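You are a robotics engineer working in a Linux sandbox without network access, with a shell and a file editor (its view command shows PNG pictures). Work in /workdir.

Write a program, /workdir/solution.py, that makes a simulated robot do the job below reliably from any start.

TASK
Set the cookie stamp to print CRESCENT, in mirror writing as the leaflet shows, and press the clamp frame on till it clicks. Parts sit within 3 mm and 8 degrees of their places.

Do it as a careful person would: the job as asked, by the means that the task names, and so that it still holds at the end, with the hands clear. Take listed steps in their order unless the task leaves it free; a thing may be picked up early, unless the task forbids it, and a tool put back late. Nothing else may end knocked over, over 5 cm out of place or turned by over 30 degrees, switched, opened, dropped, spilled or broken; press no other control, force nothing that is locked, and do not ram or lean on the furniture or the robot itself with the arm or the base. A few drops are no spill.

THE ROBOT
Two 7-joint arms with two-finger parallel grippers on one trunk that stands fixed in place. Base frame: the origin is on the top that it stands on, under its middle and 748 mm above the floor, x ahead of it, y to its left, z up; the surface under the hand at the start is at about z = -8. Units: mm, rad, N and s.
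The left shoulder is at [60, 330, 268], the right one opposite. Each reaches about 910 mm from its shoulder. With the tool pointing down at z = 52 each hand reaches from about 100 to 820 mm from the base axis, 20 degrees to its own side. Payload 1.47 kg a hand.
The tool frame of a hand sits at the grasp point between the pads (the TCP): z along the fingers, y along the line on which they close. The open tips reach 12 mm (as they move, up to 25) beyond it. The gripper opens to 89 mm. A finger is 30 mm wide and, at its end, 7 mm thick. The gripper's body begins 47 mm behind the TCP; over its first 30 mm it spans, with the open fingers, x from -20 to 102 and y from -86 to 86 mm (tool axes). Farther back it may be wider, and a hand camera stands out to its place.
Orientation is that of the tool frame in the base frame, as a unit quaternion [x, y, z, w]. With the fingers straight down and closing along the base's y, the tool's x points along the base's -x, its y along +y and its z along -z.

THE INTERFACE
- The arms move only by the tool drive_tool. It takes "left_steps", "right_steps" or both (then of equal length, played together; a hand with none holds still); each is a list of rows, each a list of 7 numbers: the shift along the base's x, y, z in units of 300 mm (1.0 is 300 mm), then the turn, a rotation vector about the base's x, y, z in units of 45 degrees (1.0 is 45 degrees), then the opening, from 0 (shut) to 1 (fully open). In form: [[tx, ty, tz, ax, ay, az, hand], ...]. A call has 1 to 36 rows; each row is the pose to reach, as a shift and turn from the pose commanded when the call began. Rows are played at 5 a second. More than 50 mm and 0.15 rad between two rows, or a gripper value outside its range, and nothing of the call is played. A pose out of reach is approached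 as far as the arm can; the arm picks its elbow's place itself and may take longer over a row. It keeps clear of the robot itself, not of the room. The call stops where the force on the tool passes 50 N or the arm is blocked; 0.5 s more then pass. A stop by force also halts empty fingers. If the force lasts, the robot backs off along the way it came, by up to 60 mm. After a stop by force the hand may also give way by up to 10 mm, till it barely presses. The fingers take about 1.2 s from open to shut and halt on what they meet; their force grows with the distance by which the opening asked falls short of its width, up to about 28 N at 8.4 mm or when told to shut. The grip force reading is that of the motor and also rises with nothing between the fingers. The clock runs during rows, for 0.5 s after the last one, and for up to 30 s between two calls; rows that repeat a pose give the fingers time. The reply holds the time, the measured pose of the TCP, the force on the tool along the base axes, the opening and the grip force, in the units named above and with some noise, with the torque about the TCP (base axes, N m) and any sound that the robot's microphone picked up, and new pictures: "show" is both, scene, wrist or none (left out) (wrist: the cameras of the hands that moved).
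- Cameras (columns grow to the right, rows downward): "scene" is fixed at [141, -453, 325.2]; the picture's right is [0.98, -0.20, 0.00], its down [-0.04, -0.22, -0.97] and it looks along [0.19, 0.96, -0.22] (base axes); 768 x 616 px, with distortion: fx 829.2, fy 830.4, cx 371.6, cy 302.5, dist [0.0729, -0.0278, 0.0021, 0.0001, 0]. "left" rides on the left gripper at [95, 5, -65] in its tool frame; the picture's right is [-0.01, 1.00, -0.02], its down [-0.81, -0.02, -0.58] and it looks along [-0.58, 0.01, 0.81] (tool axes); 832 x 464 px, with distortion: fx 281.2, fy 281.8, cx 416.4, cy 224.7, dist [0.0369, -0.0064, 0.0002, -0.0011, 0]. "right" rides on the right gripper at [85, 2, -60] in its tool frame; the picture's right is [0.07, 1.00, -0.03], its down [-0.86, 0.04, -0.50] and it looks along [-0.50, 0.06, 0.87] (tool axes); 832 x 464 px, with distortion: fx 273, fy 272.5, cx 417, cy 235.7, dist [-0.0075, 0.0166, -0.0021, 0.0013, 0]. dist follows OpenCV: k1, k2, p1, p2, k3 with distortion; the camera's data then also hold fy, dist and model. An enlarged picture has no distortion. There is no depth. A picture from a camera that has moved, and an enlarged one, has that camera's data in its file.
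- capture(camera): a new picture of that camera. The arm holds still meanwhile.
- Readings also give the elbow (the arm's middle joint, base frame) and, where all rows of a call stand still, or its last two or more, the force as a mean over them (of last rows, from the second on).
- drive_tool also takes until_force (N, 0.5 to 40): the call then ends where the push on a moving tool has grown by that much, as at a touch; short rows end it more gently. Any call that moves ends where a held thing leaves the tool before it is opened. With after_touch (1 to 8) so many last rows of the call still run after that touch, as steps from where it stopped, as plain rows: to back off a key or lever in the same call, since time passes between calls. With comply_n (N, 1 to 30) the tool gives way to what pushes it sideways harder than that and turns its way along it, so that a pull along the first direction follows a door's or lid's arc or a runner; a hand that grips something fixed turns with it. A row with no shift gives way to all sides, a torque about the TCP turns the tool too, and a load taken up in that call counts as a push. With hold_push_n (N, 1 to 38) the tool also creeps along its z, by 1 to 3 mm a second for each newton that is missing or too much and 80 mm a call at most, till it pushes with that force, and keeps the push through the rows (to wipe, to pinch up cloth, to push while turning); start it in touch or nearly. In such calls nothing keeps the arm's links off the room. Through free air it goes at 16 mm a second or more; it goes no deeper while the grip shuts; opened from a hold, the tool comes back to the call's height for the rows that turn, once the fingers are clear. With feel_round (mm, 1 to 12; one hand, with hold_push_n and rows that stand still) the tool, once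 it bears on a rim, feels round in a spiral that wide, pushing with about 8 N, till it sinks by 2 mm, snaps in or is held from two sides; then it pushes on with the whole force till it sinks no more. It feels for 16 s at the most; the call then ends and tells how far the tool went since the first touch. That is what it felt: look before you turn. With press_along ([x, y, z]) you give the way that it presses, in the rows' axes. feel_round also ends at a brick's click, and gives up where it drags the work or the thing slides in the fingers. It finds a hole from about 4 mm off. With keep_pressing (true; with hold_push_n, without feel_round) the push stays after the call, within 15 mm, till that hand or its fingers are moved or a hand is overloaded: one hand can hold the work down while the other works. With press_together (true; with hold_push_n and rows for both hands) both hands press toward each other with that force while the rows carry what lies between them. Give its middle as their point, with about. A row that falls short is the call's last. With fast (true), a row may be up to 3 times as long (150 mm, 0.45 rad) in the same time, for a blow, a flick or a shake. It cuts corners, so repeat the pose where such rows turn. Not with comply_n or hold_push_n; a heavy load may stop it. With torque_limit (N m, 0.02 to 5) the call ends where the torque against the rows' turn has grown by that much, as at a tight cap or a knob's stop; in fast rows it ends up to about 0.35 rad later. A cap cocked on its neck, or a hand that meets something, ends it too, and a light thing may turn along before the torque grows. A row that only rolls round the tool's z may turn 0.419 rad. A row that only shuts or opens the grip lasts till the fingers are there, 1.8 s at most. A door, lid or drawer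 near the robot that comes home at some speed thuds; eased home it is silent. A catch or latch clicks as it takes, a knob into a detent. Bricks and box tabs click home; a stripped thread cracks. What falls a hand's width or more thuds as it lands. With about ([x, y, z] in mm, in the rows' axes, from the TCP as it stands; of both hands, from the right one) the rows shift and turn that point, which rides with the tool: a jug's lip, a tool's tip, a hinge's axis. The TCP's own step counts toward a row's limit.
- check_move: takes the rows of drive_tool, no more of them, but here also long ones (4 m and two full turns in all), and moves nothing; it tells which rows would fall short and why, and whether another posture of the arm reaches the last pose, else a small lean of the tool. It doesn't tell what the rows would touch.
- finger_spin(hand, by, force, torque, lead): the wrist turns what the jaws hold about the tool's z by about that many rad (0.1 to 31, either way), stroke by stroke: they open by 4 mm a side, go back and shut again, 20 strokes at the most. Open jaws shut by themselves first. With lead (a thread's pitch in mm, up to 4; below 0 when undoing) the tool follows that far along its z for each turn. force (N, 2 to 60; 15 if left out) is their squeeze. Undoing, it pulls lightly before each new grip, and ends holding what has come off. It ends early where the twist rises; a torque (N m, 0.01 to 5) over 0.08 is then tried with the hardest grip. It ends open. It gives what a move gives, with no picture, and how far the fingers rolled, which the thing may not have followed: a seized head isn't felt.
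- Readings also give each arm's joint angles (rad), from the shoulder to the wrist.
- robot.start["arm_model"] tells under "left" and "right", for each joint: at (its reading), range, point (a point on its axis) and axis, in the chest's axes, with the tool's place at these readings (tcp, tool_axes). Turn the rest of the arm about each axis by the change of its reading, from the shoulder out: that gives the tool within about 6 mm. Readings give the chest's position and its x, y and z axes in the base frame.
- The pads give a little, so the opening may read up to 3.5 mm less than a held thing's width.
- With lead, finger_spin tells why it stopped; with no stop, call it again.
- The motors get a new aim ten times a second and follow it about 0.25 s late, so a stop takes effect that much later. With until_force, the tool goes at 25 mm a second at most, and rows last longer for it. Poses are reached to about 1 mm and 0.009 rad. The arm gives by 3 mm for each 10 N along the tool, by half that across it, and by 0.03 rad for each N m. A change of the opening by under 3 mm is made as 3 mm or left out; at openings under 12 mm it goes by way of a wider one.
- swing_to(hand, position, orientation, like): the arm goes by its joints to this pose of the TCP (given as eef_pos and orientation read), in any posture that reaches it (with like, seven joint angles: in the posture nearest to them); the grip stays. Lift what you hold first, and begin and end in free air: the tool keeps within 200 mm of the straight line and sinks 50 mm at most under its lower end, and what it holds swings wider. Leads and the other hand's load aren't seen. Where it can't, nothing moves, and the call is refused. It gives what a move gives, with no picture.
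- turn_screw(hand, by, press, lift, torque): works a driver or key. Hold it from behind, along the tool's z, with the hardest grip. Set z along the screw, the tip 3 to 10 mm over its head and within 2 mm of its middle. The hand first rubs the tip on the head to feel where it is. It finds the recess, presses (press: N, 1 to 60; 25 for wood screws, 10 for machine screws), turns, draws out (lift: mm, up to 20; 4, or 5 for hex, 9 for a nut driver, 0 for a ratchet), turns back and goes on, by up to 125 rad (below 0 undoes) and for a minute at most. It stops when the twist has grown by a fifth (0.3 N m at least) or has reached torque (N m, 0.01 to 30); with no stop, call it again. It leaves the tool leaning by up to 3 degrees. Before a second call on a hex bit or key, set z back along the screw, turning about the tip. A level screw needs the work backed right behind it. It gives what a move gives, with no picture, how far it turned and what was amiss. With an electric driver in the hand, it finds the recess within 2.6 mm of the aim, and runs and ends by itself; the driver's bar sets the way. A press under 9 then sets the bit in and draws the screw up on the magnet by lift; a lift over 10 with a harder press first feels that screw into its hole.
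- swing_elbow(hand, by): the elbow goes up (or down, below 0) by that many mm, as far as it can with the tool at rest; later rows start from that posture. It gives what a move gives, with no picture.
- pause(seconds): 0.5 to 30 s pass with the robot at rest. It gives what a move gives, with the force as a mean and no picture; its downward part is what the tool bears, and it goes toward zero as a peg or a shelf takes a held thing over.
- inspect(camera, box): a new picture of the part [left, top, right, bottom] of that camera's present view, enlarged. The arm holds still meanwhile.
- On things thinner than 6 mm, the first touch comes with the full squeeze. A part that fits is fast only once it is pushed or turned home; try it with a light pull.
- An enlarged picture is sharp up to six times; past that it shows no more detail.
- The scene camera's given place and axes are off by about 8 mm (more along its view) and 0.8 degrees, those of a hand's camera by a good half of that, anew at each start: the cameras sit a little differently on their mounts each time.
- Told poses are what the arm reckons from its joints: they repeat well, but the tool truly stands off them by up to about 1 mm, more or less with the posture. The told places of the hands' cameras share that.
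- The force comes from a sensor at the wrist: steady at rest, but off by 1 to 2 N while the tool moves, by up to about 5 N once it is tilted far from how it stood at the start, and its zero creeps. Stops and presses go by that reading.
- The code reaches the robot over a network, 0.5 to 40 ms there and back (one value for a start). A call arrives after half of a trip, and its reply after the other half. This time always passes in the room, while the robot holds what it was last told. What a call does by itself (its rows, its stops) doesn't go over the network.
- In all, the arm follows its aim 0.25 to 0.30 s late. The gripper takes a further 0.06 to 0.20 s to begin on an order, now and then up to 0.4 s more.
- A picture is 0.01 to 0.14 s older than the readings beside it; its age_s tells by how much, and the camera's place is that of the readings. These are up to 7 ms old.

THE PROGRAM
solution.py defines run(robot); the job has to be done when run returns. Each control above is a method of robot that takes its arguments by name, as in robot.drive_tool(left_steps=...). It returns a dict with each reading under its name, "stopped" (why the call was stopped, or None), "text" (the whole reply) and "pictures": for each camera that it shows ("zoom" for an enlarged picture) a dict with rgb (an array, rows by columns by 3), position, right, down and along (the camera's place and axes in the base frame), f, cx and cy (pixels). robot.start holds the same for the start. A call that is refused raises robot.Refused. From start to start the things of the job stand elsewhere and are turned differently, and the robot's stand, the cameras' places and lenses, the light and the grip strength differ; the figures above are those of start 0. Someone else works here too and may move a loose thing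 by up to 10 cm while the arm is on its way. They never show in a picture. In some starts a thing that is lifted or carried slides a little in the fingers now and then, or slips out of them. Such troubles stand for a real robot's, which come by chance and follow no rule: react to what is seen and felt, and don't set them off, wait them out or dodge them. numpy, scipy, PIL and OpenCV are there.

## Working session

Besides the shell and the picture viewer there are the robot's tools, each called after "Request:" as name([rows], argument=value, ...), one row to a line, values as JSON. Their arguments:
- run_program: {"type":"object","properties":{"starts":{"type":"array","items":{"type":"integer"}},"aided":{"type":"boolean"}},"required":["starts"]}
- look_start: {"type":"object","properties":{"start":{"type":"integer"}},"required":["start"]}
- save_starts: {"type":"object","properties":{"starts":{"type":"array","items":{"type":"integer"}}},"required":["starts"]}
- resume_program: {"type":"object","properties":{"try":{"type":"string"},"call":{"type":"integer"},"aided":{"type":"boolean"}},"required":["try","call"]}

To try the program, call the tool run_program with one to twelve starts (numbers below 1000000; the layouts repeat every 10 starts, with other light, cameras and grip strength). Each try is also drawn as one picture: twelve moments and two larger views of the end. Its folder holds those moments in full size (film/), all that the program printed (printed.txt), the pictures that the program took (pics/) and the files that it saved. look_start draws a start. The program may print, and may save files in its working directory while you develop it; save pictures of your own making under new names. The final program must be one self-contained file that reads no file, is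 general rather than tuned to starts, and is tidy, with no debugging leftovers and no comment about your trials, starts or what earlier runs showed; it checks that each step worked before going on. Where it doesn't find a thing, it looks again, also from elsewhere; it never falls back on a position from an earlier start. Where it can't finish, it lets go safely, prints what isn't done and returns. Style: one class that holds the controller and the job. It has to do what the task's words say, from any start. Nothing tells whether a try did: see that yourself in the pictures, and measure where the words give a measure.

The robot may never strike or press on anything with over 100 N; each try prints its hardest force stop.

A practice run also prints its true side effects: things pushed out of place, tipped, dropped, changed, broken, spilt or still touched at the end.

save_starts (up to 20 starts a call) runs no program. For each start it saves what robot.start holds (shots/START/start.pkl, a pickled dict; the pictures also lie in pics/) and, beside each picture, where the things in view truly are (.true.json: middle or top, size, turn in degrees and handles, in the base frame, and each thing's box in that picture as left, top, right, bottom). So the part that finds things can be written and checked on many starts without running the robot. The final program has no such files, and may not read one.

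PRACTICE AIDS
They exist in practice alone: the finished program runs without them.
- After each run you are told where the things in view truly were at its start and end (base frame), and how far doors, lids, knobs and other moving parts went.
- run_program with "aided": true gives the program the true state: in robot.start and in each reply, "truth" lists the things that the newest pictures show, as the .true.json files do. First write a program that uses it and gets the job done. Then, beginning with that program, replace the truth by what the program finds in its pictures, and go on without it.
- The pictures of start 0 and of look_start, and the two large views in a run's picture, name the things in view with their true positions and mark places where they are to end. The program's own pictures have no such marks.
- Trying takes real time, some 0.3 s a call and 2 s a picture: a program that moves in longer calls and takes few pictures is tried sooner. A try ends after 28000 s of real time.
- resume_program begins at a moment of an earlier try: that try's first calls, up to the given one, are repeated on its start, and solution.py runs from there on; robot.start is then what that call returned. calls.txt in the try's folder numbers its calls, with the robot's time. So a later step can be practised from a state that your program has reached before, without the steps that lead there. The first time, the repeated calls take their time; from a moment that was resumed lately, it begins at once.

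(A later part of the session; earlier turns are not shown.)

```bash
cd /workdir && ls && wc -l p1_vision.py p2_arm.py p3_job.py p9_dbg.py solution.py && cat build.py && cat p1_vision.py
```

```text
B.pkl
B2.pkl
CAL.pkl
R.pkl
TR.pkl
X.pkl
base.py
build.py
dev.py
dimfit.py
dump.py
ed.py
g0.py
items.py
judge.py
kin.py
kk.py
mont.py
p1_vision.py
p2_arm.py
p2_old.py
p3_job.py
p3_old.py
p9_dbg.py
pics
runs
shots
show.py
sol_dbg.py
solution.py
start0
t1.py
t10.py
t11.py
t12.py
t13.py
t14.py
t15.py
t2.py
t20.py
t21.py
t22.py
t3.py
t30.py
t31.py
t32.py
t33.py
t34.py
t35.py
t4.py
t5.py
t6.py
t7.py
t8.py
t9.py
tr.sh
v
x_base.py
x_cal.py
   476 p1_vision.py
   286 p2_arm.py
   454 p3_job.py
    25 p9_dbg.py
  1241 solution.py
  2482 total
import sys,re
parts=['p1_vision.py','p2_arm.py']+[a for a in sys.argv[1:] if a.endswith('.py')]
s=''.join(open(p).read() for p in parts)
if 'final' in sys.argv: s=''.join(l for l in s.splitlines(True) if '#DBG' not in l)
else: s+=open('p9_dbg.py').read()
open('solution.py','w').write(s); compile(s,'solution.py','exec')
"""Sets the cookie stamp to CRESCENT in mirror writing and presses the clamp frame on.

The left hand does the job, guided by its own camera. Lengths are in mm and angles in rad.
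A pose is a 4x4 matrix in the base frame. The kit's shapes are given for a stamp 160 mm long;
its true size is measured, and the poses of its parts carry that scale.
"""
from collections import namedtuple
from contextlib import suppress
from functools import lru_cache
from itertools import product

import cv2
import numpy as np
from scipy.ndimage import gaussian_filter1d, map_coordinates
from scipy.optimize import least_squares
from scipy.spatial.transform import Rotation

WORD = "CRESCENT"
FRAME = "frame"
STEPS = (*WORD, FRAME)
SYMMETRIC = ("N", "S", FRAME)
X, Y, Z = np.eye(3)

# Stamp: origin in the middle of its top, x away from the yellow end, y toward the letters' heads.
STAMP_HALF = (80.1, 20.5)
STAMP_OVER_TABLE = 43.0
MARK_LENGTH = 11.4
POCKET_PITCH = 17.5
POCKET_HALF = (7.2, 9.45)
POCKET_DEPTH = 6.5
HOLDER_HALF = (93.0, 29.0)
HOLDER_TOP = -18.0
# Letter block: origin in the middle of its sole, y toward the letter's head.
FOOT_HALF = (6.7, 9.27)
FOOT_HEIGHT = 6.8
BODY_HALF = (6.7, 7.2)
BLOCK_HEIGHT = 24.4
STROKE_HEIGHT = 25.0
STROKE_RADIUS = 0.93
# Clamp frame: origin in the middle of its underside; its outline is that of the stamp.
FRAME_HEIGHT = 12.3
WINDOW_HALF = (68.65, 8.0)
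TRAY_FLOOR = 4.1
TRAY_HEIGHT = 9.0
LEAFLET_LEAN = 0.52
LEAFLET_DEPTH = 170.0

# The robot and its way of working.
OPEN = 88.7
PAD_HALF = 15.0
ARM_BASE_RADIUS = 66.0
TRUNK_RADIUS = 55.0
TRUNK_LEDGE = (48.0, 0.0, 88.0, 36.0)   # a ball round the plate that juts from the trunk
RIGHT_HAND_PARKED = (360, -330, 400)
FARTHEST_STAMP = 480.0               # beyond this x, a stamp is the leaflet's picture of one
LOOKOUTS = [(50, 100), (190, 100), (-90, 100), (200, -50), (30, -50), (320, 0), (50, 190)]   # in the stamp's axes
AWKWARD = 4.5                        # the cost of a carry from which on a new grasp is considered
CLICK_FORCE = 38
ATTEMPTS = 8

# The strokes of the mirrored letters, as seen from above.
GLYPHS = {
    "C": [[(-3.55, 3.55), (-2.1, 4.55), (-0.2, 4.9), (1.6, 4.45), (3, 3.3), (3.9, 1.8), (4.25, 0),
           (3.9, -1.8), (3, -3.3), (1.6, -4.45), (-0.2, -4.9), (-2.1, -4.55), (-3.55, -3.55)]],
    "R": [[(3.8, -5), (3.8, 4.9), (-1.2, 4.9), (-2.5, 4.45), (-3.35, 3.65), (-3.7, 2.35), (-3.4, 1.1),
           (-2.55, 0.25), (-1.2, -0.2), (3.8, -0.2)], [(-0.15, -0.2), (-3.9, -4.9)]],
    "E": [[(-3.8, 4.95), (3.7, 4.95), (3.7, -4.95), (-3.8, -4.95)], [(3.7, 0), (-2.4, 0)]],
    "S": [[(-3.5, 3.4), (-1.9, 4.65), (0.3, 4.95), (2.5, 4.35), (3.7, 3.1), (3.55, 1.45), (1.95, 0.4),
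           (-1.95, -0.4), (-3.55, -1.45), (-3.7, -3.1), (-2.5, -4.35), (-0.3, -4.95), (1.9, -4.65), (3.5, -3.4)]],
    "N": [[(3.8, -5), (3.8, 5), (-3.8, -5), (-3.8, 5)]],
    "T": [[(-4.5, 4.9), (4.5, 4.9)], [(0, 4.9), (0, -5)]],
    "A": [[(-4.2, -5), (0, 5), (4.2, -5)], [(-2.8, -1.8), (2.8, -1.8)]],
    "L": [[(3.7, 5), (3.7, -4.95), (-3.8, -4.95)]],
}

# What falls off across an edge; LIGHT may also rise. LIT and TEAL edges also show where a top meets its wall.
LIGHT, LIT, DARK, YELLOW, TEAL, RED, WARM = range(7)

# A way to move a part: the grasp is the tool's pose in the part's axes, the posture that of the arm over it.
Carry = namedtuple("Carry", "cost start end grasp width opening posture", defaults=[None] * 6)


# ---------------------------------------------------------------- poses

def unit(v):
    return v / np.linalg.norm(v, axis=-1, keepdims=True)


def wrap(angle):
    return (angle + np.pi) % (2 * np.pi) - np.pi


def pose(place=(0, 0, 0), turn=(0, 0, 0), scale=1.0):
    matrix = np.eye(4)
    matrix[:3, :3] = Rotation.from_rotvec(turn).as_matrix() * scale
    matrix[:3, 3] = place
    return matrix


def apply(matrix, points):
    return np.asarray(points, float) @ matrix[:3, :3].T + matrix[:3, 3]


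def apply_each(matrices, points):
    return points @ matrices[:, :3, :3].transpose(0, 2, 1) + matrices[:, None, :3, 3]


def rigid(matrix):
    """The pose without its scale."""
    return matrix @ pose(scale=1 / np.linalg.norm(matrix[:3, 0]))


def heading(matrix):
    return np.arctan2(matrix[1, 0], matrix[0, 0])


def distance(one, other):
    """How far apart two poses are, seen from above."""
    return np.linalg.norm((one - other)[:2, 3])


def change_to(start, end):
    """The shift and turn, in the base's axes, that lead from one pose to another."""
    turn = Rotation.from_matrix(rigid(end)[:3, :3] @ rigid(start)[:3, :3].T)
    return np.r_[end[:3, 3] - start[:3, 3], turn.as_rotvec()]


def hand_down(place, yaw, lean=0.0):
    """A tool pose with the fingers down and the camera toward yaw; lean steepens its view."""
    return pose(place, Z * yaw) @ pose(turn=X * np.pi) @ pose(turn=Y * lean)


# ---------------------------------------------------------------- shapes

def rim(a, b, face, other_face, radius, colour, spacing):
    """Samples of a rounded edge, one per row: axis point, direction, both faces, radius, colour."""
    count = max(1, round(np.linalg.norm(b - a) / spacing))
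    points = a + np.outer((np.arange(count) + 0.5) / count, b - a)
    return np.c_[points, np.tile(np.r_[unit(b - a), face, other_face, radius, colour], (count, 1))]


def box(half, low, high, radius, colour, spacing, x=0.0, hollow=False):
    """The edges of a box, or of a window through a plate."""
    middle = np.array([x, 0, (low + high) / 2])
    outward = np.array([-1, -1, 1]) if hollow else np.ones(3)
    inner = np.r_[half, (high - low) / 2] - radius * outward
    edges = [(X, Y, Z), (Y, Z, X)] if hollow else [(X, Y, Z), (Y, Z, X), (Z, X, Y)]
    return np.vstack([rim(middle + (a + b - along) * inner, middle + (a + b + along) * inner,
                          a * outward, b * outward, radius, colour, spacing)
                      for along, u, v in edges for a in (u, -u) for b in (v, -v)])


@lru_cache(maxsize=None)
def strokes(letter):
    """Both flanks of a letter's raised strokes."""
    flanks = []
    for stroke in GLYPHS[letter]:
        points = np.c_[stroke, np.full(len(stroke), STROKE_HEIGHT)]
            side = unit(np.cross(Z, b - a))
            flanks += [rim(a, b, s, s, STROKE_RADIUS, RED, 0.5) for s in (side, -side)]
    return np.vstack(flanks)


def glyph(letter):
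    """The flanks of the strokes, except where another stroke joins or comes close."""
    flanks = strokes(letter)
    beside = flanks[:, :3] + 1.6 * STROKE_RADIUS * flanks[:, 6:9]
    room = np.linalg.norm(beside[:, None] - flanks[:, :3], axis=2).min(axis=1)
    return flanks[room > 1.5 * STROKE_RADIUS]


def corners(half, low, high):
    return np.array([(x * half[0], y * half[1], z) for x in (-1, 1) for y in (-1, 1) for z in (low, high)])


def pocket_x(index):
    return ((len(WORD) - 1) / 2 - index) * POCKET_PITCH


def stamp_shape(first_empty=0):
    """The outline of the stamp's top and the rims of its empty pockets."""
    edges = np.vstack([box(STAMP_HALF, -POCKET_DEPTH, 0, 1.0, DARK, 2.5)]
                      + [box(POCKET_HALF, -POCKET_DEPTH, 0, 0.75, LIT, 2.5, pocket_x(i), hollow=True)
                         for i in range(first_empty, len(WORD))])
    return edges[edges[:, 2] > -1.01]


def frame_shape():
    """The outline of the frame's top and of its window."""
    edges = np.vstack([box(STAMP_HALF, 0, FRAME_HEIGHT, 0.7, TEAL, 1.5),
                       box(WINDOW_HALF, 0, FRAME_HEIGHT, 0.7, TEAL, 1.5, hollow=True)])
    return edges[edges[:, 2] > FRAME_HEIGHT - 0.71]


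def block_shape(letter):
    """The letter and the block's edges, but for those where the foot and the body meet."""
    foot = box(FOOT_HALF, 0, FOOT_HEIGHT, 0.7, LIGHT, 0.6)
    body = box(BODY_HALF, FOOT_HEIGHT, BLOCK_HEIGHT, 0.7, LIGHT, 0.6)
    return np.vstack([glyph(letter), foot[(foot[:, 2] < 3) | (np.abs(foot[:, 1]) > BODY_HALF[1] + 0.5)],
                      body[body[:, 2] > FOOT_HEIGHT + 2]])


def part_shape(name):
    return frame_shape() if name == FRAME else block_shape(name)


def part_boxes(name):
    """The boxes that make a part up, as (half size, low, high)."""
    if name == FRAME:
        return [(STAMP_HALF, 0, FRAME_HEIGHT)]
    return [(FOOT_HALF, 0, FOOT_HEIGHT), (BODY_HALF, 0, STROKE_HEIGHT + STROKE_RADIUS)]


def part_corners(name, where, margin=0.0):
    """The corners of each of a part's boxes, widened by a margin."""
    return [apply(where, corners(np.add(half, margin), low, high)) for half, low, high in part_boxes(name)]


def matches(name, where, place, reach, angle):
    """Whether a part's pose is within reach mm and this angle of a place, or looks the same as one that is."""
    fold = 2 if name in SYMMETRIC else 1
    return distance(where, place) < reach and abs(wrap(fold * (heading(where) - heading(place)))) < fold * angle


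# ---------------------------------------------------------------- pictures

def colour_maps(rgb):
    """How light, dark, yellow, teal, red and warm each pixel is; a clear edge is a step of about 1."""
    r, g, b = cv2.split(cv2.GaussianBlur(rgb.astype(np.float32), (0, 0), 0.8) / 64)
    light = (r + g + b) / 3 + 0.01
    norm = light + 0.2
    return [light, light, -light, (np.minimum(r, g) - b) / norm,
            2 * (np.minimum(g, b) - r) / norm, 1.5 * (r - g - np.abs(g - b)) / norm, (r - b) / norm]


def pixels(view, points):
    local = apply(np.linalg.inv(view["camera"]), points)
    return view["centre"] + view["f"] * local[..., :2] / np.maximum(local[..., 2:], 1.0)


def sample(view, colour, points):
    """A colour map's values where these points show; NaN outside the picture."""
    uv = pixels(view, points)
    return map_coordinates(view["maps"][colour], [uv[..., 1], uv[..., 0]], order=1, cval=np.nan)


def without(view, bodies):
    """The view with what these bodies hide blanked out; each is given by points round it."""
    blank = np.zeros_like(view["maps"][LIGHT])
    for points in bodies:
        cv2.fillConvexPoly(blank, cv2.convexHull(np.int32(pixels(view, points).round())), np.nan)
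    return {**view, "maps": [values + blank for values in view["maps"]]}


def on_level(view, uv, z):
    """The points at height z that show at these pixels."""
    uv = (np.asarray(uv) - view["centre"]) / view["f"]
    rays = uv @ view["camera"][:3, :2].T + view["camera"][:3, 2]
    eye = view["camera"][:3, 3]
    return eye + rays * (z - eye[2]) / np.minimum(rays[..., 2:], -1e-3)


def blobs(view, colour, level, z, smallest, largest):
    """The patches of a colour that cover so many square mm at height z, each as its points."""
    count, labels, stats, _ = cv2.connectedComponentsWithStats(np.uint8(view["maps"][colour] > level))
    for i in range(1, count):
        left, top, width, height, area = stats[i]
        if area >= 12:
            rows, columns = np.nonzero(labels[top:top + height, left:left + width] == i)
            uv = np.c_[columns + left, rows + top]
            a, b, c = on_level(view, uv.mean(axis=0) + [[0, 0], [1, 0], [0, 1]], z)
            if smallest < area * np.linalg.norm(np.cross(b - a, c - a)) < largest:
                yield on_level(view, uv, z)


def outline(shape, eye):
    """Where the rounded edges show from the eye: points, directions across, and which do show."""
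    axis, along, face, other_face = (shape[:, i:i + 3] for i in (0, 3, 6, 9))
    corner, lit = unit(face + other_face), np.isin(shape[:, 13], (LIT, TEAL))
    out = unit(np.cross(along, axis - eye))
    out *= np.sign(np.sum(out * np.where(lit[:, None], corner * (X + Y), corner), axis=1))[:, None]
    grazed = np.minimum(np.sum(out * face, axis=1), np.sum(out * other_face, axis=1)) > 0
    shading_line = unit(corner * (1, 1, 0.22))
    return axis + np.where(grazed[:, None], out, shading_line) * shape[:, 12:13], out, grazed | lit


def trace(view, shape, where, reach):
    """Seeks the shape's outline within reach mm of where it should show.

    Gives the outline's points (in the shape's axes), the normals of the planes of sight in
    which they were found (in the camera's axes), and how many points were sought.
    """
    eye = apply(np.linalg.inv(where), view["camera"][:3, 3])
    points, out, shows = outline(shape, eye)
    step = 0.5 * np.median(np.linalg.norm(points - eye, axis=1)) / view["f"]
    offsets = step * np.arange(-round(reach / step) - 5, round(reach / step) + 6)
    across = apply(where, points[:, None] + out[:, None] * offsets[:, None])
    values = np.full(across.shape[:2], np.nan)
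    for colour in np.unique(shape[:, 13]):
        chosen = shows & (shape[:, 13] == colour)
        values[chosen] = sample(view, int(colour), across[chosen])
    sought = np.isfinite(values).all(axis=1)
    fall = -gaussian_filter1d(np.nan_to_num(values), 1.5, axis=1, order=1, mode="nearest")
    fall = np.where(shape[:, 13:] == LIGHT, np.abs(fall), fall)
    best = 1 + np.argmax((fall * np.exp(-0.7 * (offsets / offsets[-1]) ** 2))[:, 1:-1], axis=1)
    rows = np.arange(len(shape))
    for _ in range(2):
        uphill = np.argmax([fall[rows, best + i] for i in (-1, 0, 1)], axis=0) - 1
        best = np.clip(best + uphill, 1, len(offsets) - 2)
    before, peak, after = (fall[rows, best + i] for i in (-1, 0, 1))
    found = sought & (peak > 0.007) & (peak > np.maximum(before, after))
    between = 0.5 * (after - before) / np.maximum(2 * peak - before - after, 1e-9)
    seen = points + out * (offsets[best] + step * between)[:, None]
    normals = np.cross(shape[:, 3:6], seen - eye) @ where[:3, :3].T @ view["camera"][:3, :3]
    return points[found], unit(normals[found]), int(sought.sum())


def misfit(camera, where, traced):
    """By how many mm the traced points miss their planes of sight."""
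    points, normals, _ = traced
    return np.sum(apply(np.linalg.inv(camera) @ where, points) * normals, axis=1)


def fit(views, shape, guess, slack, reaches):
    """Refines a pose that is known to within slack (three shifts and three turns in its own axes).

    Gives the pose and the share of the outline that was found in its place.
    """
    def varied(change):
        return guess @ pose(*(change * slack).reshape(2, 3))

    def misses(change):
        return np.concatenate([misfit(v["camera"], varied(change), t) for v, t in zip(views, traces)])

    change = np.zeros(6)
    for reach in reaches:
        traces = [trace(view, shape, varied(change), reach) for view in views]
        tolerance = max(0.1, reach / 5)
        change = least_squares(lambda c: np.r_[softened(misses(c) / tolerance), 2 * c], change).x
    fitting = np.sum(np.abs(misses(change)) < 2.5 * tolerance)
    return varied(change), fitting / max(30, sum(t[2] for t in traces))


def softened(errors):
    """Errors rescaled so that their squares give little weight to outliers."""
    return np.sign(errors) * np.sqrt(np.log1p(errors ** 2))


def support(view, shape, guesses, width):
    """For each of many similar poses, how much of the shape's outline shows within width mm of it."""
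    guesses = np.asarray(guesses)
    eye = apply(np.linalg.inv(guesses[len(guesses) // 2]), view["camera"][:3, 3])
    points, out, shows = outline(shape, eye)
    total = 0
    for colour in np.unique(shape[:, 13]):
        chosen = shows & (shape[:, 13] == colour)
        inside, outside = (sample(view, int(colour), apply_each(guesses, (points + side * out)[chosen]))
                           for side in (-width, width))
        total += np.nansum(np.tanh((inside - outside) / 0.12), axis=1)
    return total / shows.sum()


def find_stamp(view, z):
    """The best fitting row of pockets beside a yellow mark at about height z, and how well it fits."""
    shape = stamp_shape()
    to_middle = pose(X * (STAMP_HALF[0] - MARK_LENGTH / 2))
    variants = np.array([pose((x, y, 0), scale=size) @ to_middle for size in np.arange(0.84, 1.17, 0.012)
                         for x in (-3, -1.5, 0, 1.5) for y in (-1.5, 0, 1.5)])
    yaws = np.radians(np.arange(0, 360, 1.0))
    best = None, 0.0
    for patch in blobs(view, YELLOW, 0.7 * np.percentile(view["maps"][YELLOW], 99.98), z, 70, 700):
        mark = np.median(patch, axis=0)
        if mark[0] > FARTHEST_STAMP:
            continue
        rays = [pose(mark, Z * yaw) for yaw in yaws]
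        rays.sort(key=lambda ray: -support(view, shape[::3], ray @ variants[7::12], 1.5).max())
        scores = np.array([support(view, shape, ray @ variants, 1.0) for ray in rays[:8]])
        if scores.max() > 0.2:
            ray, variant = np.unravel_index(scores.argmax(), scores.shape)
            found = fit([view], shape, rays[ray] @ variants[variant], (9, 9, 9, 0.01, 0.01, 0.1), (2.5, 1.5, 1.2))
            best = max(best, found, key=lambda f: f[1])
    return best


@lru_cache(maxsize=None)
def template(letter):
    """A grid over a block's top, and how much of the letter's ink each point has."""
    grid = np.mgrid[-6:6.1:0.6, -6.6:6.7:0.6].reshape(2, -1).T
    to_stroke = np.linalg.norm(grid[:, None] - strokes(letter)[:, :2], axis=2).min(axis=1)
    return np.c_[grid, np.full(len(grid), STROKE_HEIGHT)], 1 / (1 + (to_stroke / STROKE_RADIUS) ** 4)


def read_letter(view, middle, size):
    """Matches the glyphs to the red patch round a point. Gives the best score, its letter and its block's pose."""
    turns = np.array([pose(middle, Z * yaw, size) for yaw in np.radians(np.arange(0, 360, 6))])
    nudges = np.array([pose((x, y, 0), Z * yaw / 15) for x, y, yaw in product((-0.5, 0, 0.5), repeat=3)])
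    readings = []
    for letter in GLYPHS:
        grid, ink = template(letter)
        poses = turns @ pose(-np.average(grid, axis=0, weights=ink))
        for kept in (3, 1):
            red = sample(view, RED, apply_each(poses, grid))
            red = np.fmax(red, -0.35) + 1e-6 * ink[::-1]
            scores = unit(red - red.mean(axis=1, keepdims=True)) @ unit(ink - ink.mean())
            readings.append((scores.max(), letter, poses[scores.argmax()]))
            poses = np.vstack([where @ nudges for where in poses[np.argsort(-scores)[:kept]]])
    return max(readings, key=lambda reading: reading[0])


def find_blocks(view, floor, size):
    """The letter blocks that stand at about this height, as (letter, pose)."""
    patches = [patch for level in (0.15, 0.3, 0.55)
               for patch in blobs(view, RED, level, floor + STROKE_HEIGHT * size, 12, 130)]
    blocks = []
    for score, letter, where in sorted((read_letter(view, patch.mean(axis=0), size) for patch in patches
                                        if 6 < np.ptp(patch, axis=0).max() < 19), key=lambda match: -match[0]):
        if score > 0.79 and all(distance(where, other) > 10 for _, other in blocks):
            blocks.append((letter, where))
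    return blocks


def rectangle(patch, z):
    """The pose, at height z, and the half size of the rectangle round a patch."""
    middle, (a, b), angle = cv2.minAreaRect(np.float32(patch[:, :2]))
    return pose((*middle, z), Z * np.radians(angle + 90 * (b > a))), np.array([max(a, b), min(a, b)]) / 2


def find_frames(view, floor, size):
    """The teal plates with a window that lie at about this height, as (pose, share of the outline found)."""
    for level in np.percentile(view["maps"][TEAL], 99.8) * np.array([0.5, 0.75]):
        for patch in blobs(view, TEAL, level, floor + FRAME_HEIGHT * size, 2500, 11000):
            guess, half = rectangle(patch, floor)
            if abs(half[0] - STAMP_HALF[0] * size) < 12:
                yield fit([view], frame_shape(), guess @ pose(scale=size),
                          (9, 9, 0.5, 0.002, 0.002, 0.1), (7, 4, 2.5, 2))


def find_tray(view, table):
    """The pose and half size of the long tray, or None."""
    for rise in (0.25, 0.15):
        for patch in blobs(view, WARM, np.median(view["maps"][WARM]) + rise, table + TRAY_HEIGHT, 12000, 45000):
            where, half = rectangle(patch, table)
            if half[0] > 5 * half[1]:
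                return where, half
    return None


def find_line(view, origin, headings, distances, span, rating):
    """The best rated line on the table, as a point on it and its normal (away from origin)."""
    best = -np.inf, None, None
    for angle in headings:
        normal = np.array([np.cos(angle), np.sin(angle), 0])
        lines = origin + normal * distances[:, None, None] + np.cross(Z, normal) * span[:, None]
        scores = np.nan_to_num(rating(lambda colour, off: sample(view, colour, lines + normal * off))).mean(axis=1)
        best = max(best, (scores.max(), origin + normal * distances[scores.argmax()], normal), key=lambda b: b[0])
    print("line", best) #DBG
    return best[1:]


def find_bounds(view, origin):
    """The side wall, the leaning leaflet and the wall behind it, each as a point and a normal toward the room."""
    def wall_foot(look):
        return np.clip(np.minimum(look(LIGHT, -12), look(LIGHT, 16)) / look(LIGHT, 0) - 1, -0.4, 0.4) \
            - np.abs(look(YELLOW, -12) - look(YELLOW, 16))

    def sheet_edge(look):
        step = np.minimum(look(LIGHT, 3), look(LIGHT, 22)) / np.maximum(look(LIGHT, -3), look(LIGHT, -14))
        return np.clip(step - 1, 0, 0.2) * (np.abs(look(YELLOW, -14) - look(YELLOW, 22)) < 0.08)

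    foot, aside = find_line(view, origin, np.radians(np.arange(60, 120, 0.5)), np.arange(130, 420, 1.5),
                            np.arange(-150, 150, 6), wall_foot)
    edge, away = find_line(view, origin, np.radians(np.arange(-40, 40, 0.5)), np.arange(90, 340, 1.5),
                           np.arange(-300, 240, 8), sheet_edge)
    return [(foot, -aside), (edge, Z * np.sin(LEAFLET_LEAN) - away * np.cos(LEAFLET_LEAN)),
            (edge + away * LEAFLET_DEPTH, np.cross(Z, aside))]
```

```bash
cd /workdir && cat p2_arm.py
```

```text
# ---------------------------------------------------------------- arm model

def arm_frames(model, joints):
    """For each posture: the tool's pose, a point on each joint's axis, and these axes."""
    joints = np.atleast_2d(joints)
    turns = (joints - model["at"])[:, :, None] * model["axis"]
    turns = Rotation.from_rotvec(turns.reshape(-1, 3)).as_matrix().reshape(-1, 7, 3, 3)
    turn, shift, points, axes = np.tile(np.eye(3), (len(joints), 1, 1)), model["chest"], [], []
    for i, point in enumerate(model["point"]):
        points.append(turn @ point + shift)
        axes.append(turn @ model["axis"][i])
        turn = turn @ turns[:, i]
        shift = points[-1] - turn @ point
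    tools = np.tile(np.eye(4), (len(joints), 1, 1))
    tools[:, :3, :3], tools[:, :3, 3] = turn @ model["tool_axes"].T, turn @ model["tcp"] + shift
    return tools, np.stack(points, axis=1), np.stack(axes, axis=1)


def solve_arm(model, goal, seeds):
    """From each seed, a posture that puts the tool at the goal, and whether one was found."""
    joints = np.array(seeds, float)
    for _ in range(22):
        tools, points, axes = arm_frames(model, joints)
        error = np.c_[(goal[:3, 3] - tools[:, :3, 3]) / 300,
                      Rotation.from_matrix(goal[:3, :3] @ tools[:, :3, :3].transpose(0, 2, 1)).as_rotvec()]
        effect = np.concatenate([np.cross(axes, tools[:, None, :3, 3] - points) / 300, axes], axis=2)
        step = (effect @ np.linalg.solve(effect.transpose(0, 2, 1) @ effect + 1e-3 * np.eye(6),
                                         error[..., None]))[..., 0]
        joints += step / np.maximum(1, 2 * np.abs(step).max(axis=1, keepdims=True))
    return wrap(joints), np.abs(error).max(axis=1) < 1e-3


def joint_room(model, joints):
    """How far each posture stays from the nearest end of a joint's range."""
    return np.minimum(joints - model["range"][:, 0], model["range"][:, 1] - joints).min(axis=-1)


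def tip_reach(opening):
    """How far the finger tips reach beyond the TCP; their links are 55 mm long."""
    return np.sqrt(55 ** 2 - (opening / 2 - 8.85) ** 2) - 30.3


@lru_cache(maxsize=None)
def finger_points(opening):
    """For each finger, points all over its pad and the pad's backing, in tool axes."""
    pad = np.mgrid[-PAD_HALF:PAD_HALF:11j, 0:7:3j, -24:0:7j].reshape(3, -1).T
    backing = np.mgrid[-8.5:8.5:7j, 10:13.5:2j, -48:-8:9j].reshape(3, -1).T
    finger = np.vstack([pad, backing]) + (0, opening / 2, tip_reach(opening))
    return np.array([finger, finger * (1, -1, 1)])


def hand_balls(opening):
    """Balls (x, y, z, radius in tool axes) that enclose the fingers' links, the body and the camera."""
    side = [(x, 32, -130, 21) for x in (-18, 18)] + [(x, 37, -62, 16) for x in (-9, 9)]
    side += [(0, 45 + 0.36 * opening, -48, 12), (0, 42, -162, 14), (93, 5, -77, 21)]
    side += [(-43, 7, z, 14) for z in (-84, -102)]
    side += [(x, opening / 2 + 7, tip_reach(opening), 0) for x in (-PAD_HALF, PAD_HALF)]
    return np.vstack([side, np.multiply(side, (1, -1, 1, 1))])


def arm_balls(points, axes):
    """Middles and radii of balls that enclose the elbow, the forearm and the wrist."""
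    elbow, wrist, hinge, forearm, knuckle = points[:, 3], points[:, 5], axes[:, 3], axes[:, 4], axes[:, 5]
    middles = [elbow + 85 * hinge, elbow - 55 * hinge, wrist + 230 * forearm + 85 * hinge,
               wrist + 230 * forearm - 10 * hinge, wrist + 90 * forearm - 55 * knuckle,
               wrist - 55 * knuckle, wrist + 10 * knuckle]
    return np.stack(middles, axis=1), np.full(len(middles), 47.0)


def camera_pose(picture):
    matrix = np.eye(4)
    matrix[:3] = np.c_[picture["right"], picture["down"], picture["along"], picture["position"]]
    return matrix


class CookieStampJob:
    """The controller and the job. A step that can't be done raises RuntimeError."""

    def __init__(self, robot):
        self.robot = robot
        self.reading = robot.start
        self.aim = self.tool                 # the commanded pose
        self.opening = OPEN                  # the commanded opening
        self.model = {name: np.array(value, float) for name, value in robot.start["arm_model"]["left"].items()}
        self.model["chest"] = np.array(robot.start["chest position"])
        self.model["range"][3, 1], self.model["range"][5, 0] = 3.1, -1.2   # beyond, the arm meets itself
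        self.lens = robot.start["pictures"]["left"]
        self.mount = np.linalg.inv(self.tool) @ camera_pose(self.lens)
        self.correction = np.eye(4)          # from the camera's told pose to its true one
        self.random = np.random.default_rng(0)
        self.bounds = []                     # the walls and the leaflet
        self.stamp = None
        self.size = 1.0
        self.tray = None                     # its pose and half size
        self.parts = []                      # the loose parts, as (name, pose)
        self.done = 0                        # how many parts are in their places
        self.held = None                     # the pose, in tool axes, of the part in the fingers
        self.carry = None                    # the plan by which it was picked up
        self.setbacks = 0                    # how often the present step has gone wrong
        self.clicked = False                 # whether the frame was heard to snap home

    # ------------------------------------------------------------ state

    @property
    def tool(self):
        return pose(self.reading["left_eef_pos"], Rotation.from_quat(self.reading["left_orientation"]).as_rotvec())

    @property
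    def joints(self):
        return np.array(self.reading["left_joint angles"])

    @property
    def name(self):
        """The part that is due."""
        return STEPS[self.done]

    @property
    def holding(self):
        """Whether a part was picked up and is still between the fingers."""
        return self.held is not None and self.reading["left_width"] > self.carry.width - 4

    @property
    def load(self):
        """Points on the edges of the part in the fingers, as balls in tool axes."""
        if self.held is None:
            return np.zeros((0, 4))
        edges = [np.linspace(ends[:4], ends[4:], 5) for ends in part_corners(self.name, self.held)]
        return np.pad(np.reshape(edges, (-1, 3)), ((0, 0), (0, 1)))

    @property
    def table(self):
        return self.stamp[2, 3] - STAMP_OVER_TABLE * self.size

    @property
    def skyline(self):
        """The height of the tallest thing that the hand passes over."""
        return self.stamp[2, 3] + (BLOCK_HEIGHT + STROKE_RADIUS - POCKET_DEPTH) * self.size

    # ------------------------------------------------------------ moving

    def drive(self, goal, step=30.0, rest=0, **options):
        """Moves the tool straight to a pose. Tells why it stopped short, or None."""
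        change = change_to(self.aim, goal)
        count = max(np.linalg.norm(change[:3]) / step, np.linalg.norm(change[3:]) / 0.12, 1)
        count = min(int(np.ceil(count)), 36 - rest)
        shares = np.minimum(np.arange(1, count + rest + 1) / count, 1)
        rows = [np.r_[s * change[:3] / 300, s * change[3:] / (np.pi / 4), self.opening / OPEN].tolist() for s in shares]
        self.reading = self.robot.drive_tool(left_steps=rows, **options)
        stopped = self.reading["stopped"] or next((key for key in self.reading if "out of reach" in key), None)
        self.aim = self.tool if stopped else goal
        self.clicked |= any(sound in str(self.reading.get("heard")) for sound in ("snap", "click"))
        self.note("drive", goal) #DBG
        return stopped

    def move(self, goal, **options):
        """Drives through what should be free air."""
        if stopped := self.drive(goal, **options):
            raise RuntimeError(stopped)

    def grip(self, opening):
        """Sets the opening; a change too small for the gripper is made by way of a wider one."""
        if 0.3 < abs(opening - self.opening) < 3.3:
            self.grip(opening + 8)
        self.opening = opening
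        self.drive(self.aim)

    def room(self, joints, opening, floor):
        """For each posture, the least gap between the arm, hand or load and what stands around."""
        tools, points, axes = arm_frames(self.model, joints)
        carried = np.vstack([hand_balls(opening), self.load])
        hand = apply_each(tools, carried[:, :3])
        links, thickness = arm_balls(points, axes)
        middles, radii = np.concatenate([hand, links], axis=1), np.r_[carried[:, 3], thickness + 12]
        gaps = [(middles - point) @ normal - radii for point, normal in self.bounds]
        gaps.append(middles[..., 2] - radii - floor)
        gaps.append(np.linalg.norm(middles[..., :2], axis=2) - radii - TRUNK_RADIUS)
        gaps.append(np.linalg.norm(middles - TRUNK_LEDGE[:3], axis=2) - radii - TRUNK_LEDGE[3])
        gaps.append(np.linalg.norm((hand - points[:, :1])[..., :2], axis=2) - carried[:, 3] - ARM_BASE_RADIUS)
        return np.concatenate(gaps, axis=1).min(axis=1)

    def postures(self, goal, opening, near, flipped=None):
        """The clear postures from which the tool can come down to a pose, and their costs from near, best first.

        With the wrist flipped, the hand hangs on the shoulder's side of it and reaches closer in.
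        """
        seeds = self.random.uniform((-1.6, -1, -1.6, 1.8, -3, -1.2, -3), (1.6, 0.5, 1.6, 3, 3, 1.2, 3), (160, 7))
        seeds = np.vstack([seeds, near + self.random.normal(0, 0.2, (20, 7))])
        high, found = solve_arm(self.model, self.lifted(goal), seeds)
        found &= (joint_room(self.model, high) > 0.15) & (np.abs(high[:, :3]) < (1.95, 1.3, 2.2)).all(axis=1)
        high = high[found if flipped is None else found & ((high[:, 5] < 0) == flipped)]
        if not len(high):
            return high, np.zeros(0)
        low, found = solve_arm(self.model, goal, high)
        room = np.minimum(self.room(high, opening, -np.inf), self.room(low, opening, -np.inf))
        slack = np.minimum(joint_room(self.model, high), joint_room(self.model, low))
        cost = (np.linalg.norm((high - near) * (1, 1, 1, 1, 1.5, 1, 0.3), axis=1) + 3 * high[:, 1] ** 2
                + np.maximum(0, 40 - room) / 12 + 5 * np.maximum(0, 0.4 - slack))
        order = [i for i in np.argsort(cost) if found[i] and room[i] > 6 and slack[i] > 0.1]
        return high[order], cost[order]

    def find_way(self, end):
        """Postures that lead from here to the posture end, clear of everything; None if there are none."""
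        start, width = self.joints, self.reading["left_width"]
        shares = np.linspace(0, 1, 21)[:, None]
        bends = self.random.normal(0, 1, (300, 7)) * np.linspace(0, 0.6, 300)[:, None] * (1, 1, 1, 1, 1, 1, 2)
        arch = np.interp(shares, shares[::5, 0], (0, 0.75, 1, 0.75, 0))
        ways = start + shares * (end - start) + arch * bends[:, None]
        room = self.room(ways.reshape(-1, 7), width, self.skyline - 9).reshape(len(ways), -1)
        needed = np.minimum(20, np.minimum(room[0, 0] + 30 * shares, room[0, -1] + 30 * shares[::-1]) - 3)[:, 0]
        clear = (room >= needed).all(axis=1) & (joint_room(self.model, ways[:, 2:]) > 0.08).all(axis=1)
        if not clear.any():
            return None
        ways, bends = ways[clear], bends[clear]
        tracks = arm_frames(self.model, ways.reshape(-1, 7))[0][:, :3, 3].reshape(len(ways), -1, 3)
        lengths = np.linalg.norm(np.diff(tracks, axis=1), axis=2).sum(axis=1)
        best = np.argmin(lengths + 300 * np.linalg.norm(bends, axis=1))
        simple = not bends[best].any() and np.abs(end - start)[:6].max() < 1
        return ways[best][-1:] if simple else ways[best][5::5]

    def travel(self, goal, flipped=None, like=None):
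        """Brings the tool over a pose, above the skyline and with the elbow off the wall, if there is a way."""
        self.rise()
        ends, _ = self.postures(goal, self.reading["left_width"], self.joints if like is None else like, flipped)
        for end in ends[[i for i in (0, 1, 3, 6, 10, 16, 25) if i < len(ends)]]:
            way = self.find_way(end)
            if way is not None and all(self.swing(joints) for joints in way):
                return True
            print("  no way to", end.round(2), way is None) #DBG
        return False

    def swing(self, joints):
        goal = arm_frames(self.model, joints)[0][0]
        try:
            self.reading = self.robot.swing_to(hand="left", position=goal[:3, 3].tolist(), like=joints.tolist(),
                                               orientation=Rotation.from_matrix(goal[:3, :3]).as_quat().tolist())
        except self.robot.Refused:
            print("  refused", joints.round(2), goal[:3, 3].round(), sys.exc_info()[1]) #DBG
            return False
        self.aim = self.tool if self.reading["stopped"] else goal
        self.note("swing %s off %.2f" % (joints.round(2), np.abs(joints - self.joints).max()), goal) #DBG
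        if self.reading["stopped"]:
            raise RuntimeError(self.reading["stopped"])
        return True

    def lifted(self, tool):
        """The tool pose, raised till the hand and what it may hold are above the skyline."""
        balls = hand_balls(2 * BODY_HALF[1])
        lows = np.r_[apply(tool, balls[:, :3])[:, 2] - balls[:, 3] - 12, apply(tool, self.load[:, :3])[:, 2]]
        return pose(Z * max(0, self.skyline + 16 - lows.min())) @ tool

    def rise(self):
        goal = self.lifted(self.aim)
        if goal[2, 3] > self.aim[2, 3] + 2:
            self.move(goal, step=15)

    # ------------------------------------------------------------ looking

    def look(self, points=None):
        """A picture from the hand's camera, enlarged as far as these points still fit in it."""
        low, high = np.zeros(2), np.array(self.lens["rgb"].shape[1::-1], float)
        if points is not None:
            local = apply(np.linalg.inv(self.tool @ self.mount @ self.correction), points)
            local = np.clip(local / np.maximum(local[:, 2:], 1), -1.6, 1.6)
            lens = np.array([[self.lens["f"], 0, self.lens["cx"]], [0, self.lens["f"], self.lens["cy"]], Z])
            uv = cv2.projectPoints(local, np.zeros(3), np.zeros(3), lens, self.lens.get("dist"))[0][:, 0]
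            uv = np.clip(uv, low, high)
            span = high * np.clip((np.ptp(uv, axis=0) / high).max(), 1 / 6, 1)
            low = np.clip((uv.min(axis=0) + uv.max(axis=0) - span) / 2, 0, high - span)
            high = low + span
        self.reading = {**self.reading, **self.robot.pause(seconds=0.5)}
        picture = self.robot.inspect(camera="left", box=[round(v) for v in (*low, *high)])["pictures"]["zoom"]
        told = camera_pose(picture)
        self.keep(picture) #DBG
        return {"told": told, "camera": told @ self.correction, "f": picture["f"],
                "centre": np.array([picture["cx"], picture["cy"]]), "maps": colour_maps(picture["rgb"]),
                "fingers": apply(self.tool, finger_points(self.reading["left_width"]))}

    def look_at(self, where, half):
        """A picture of a rectangle round a pose."""
        return self.look(apply(where, corners(half, 0, 0)))

    def look_at_part(self, where, margin):
        """A picture of the part that is due, at this pose."""
        return self.look(np.vstack(part_corners(self.name, where, margin)))
```

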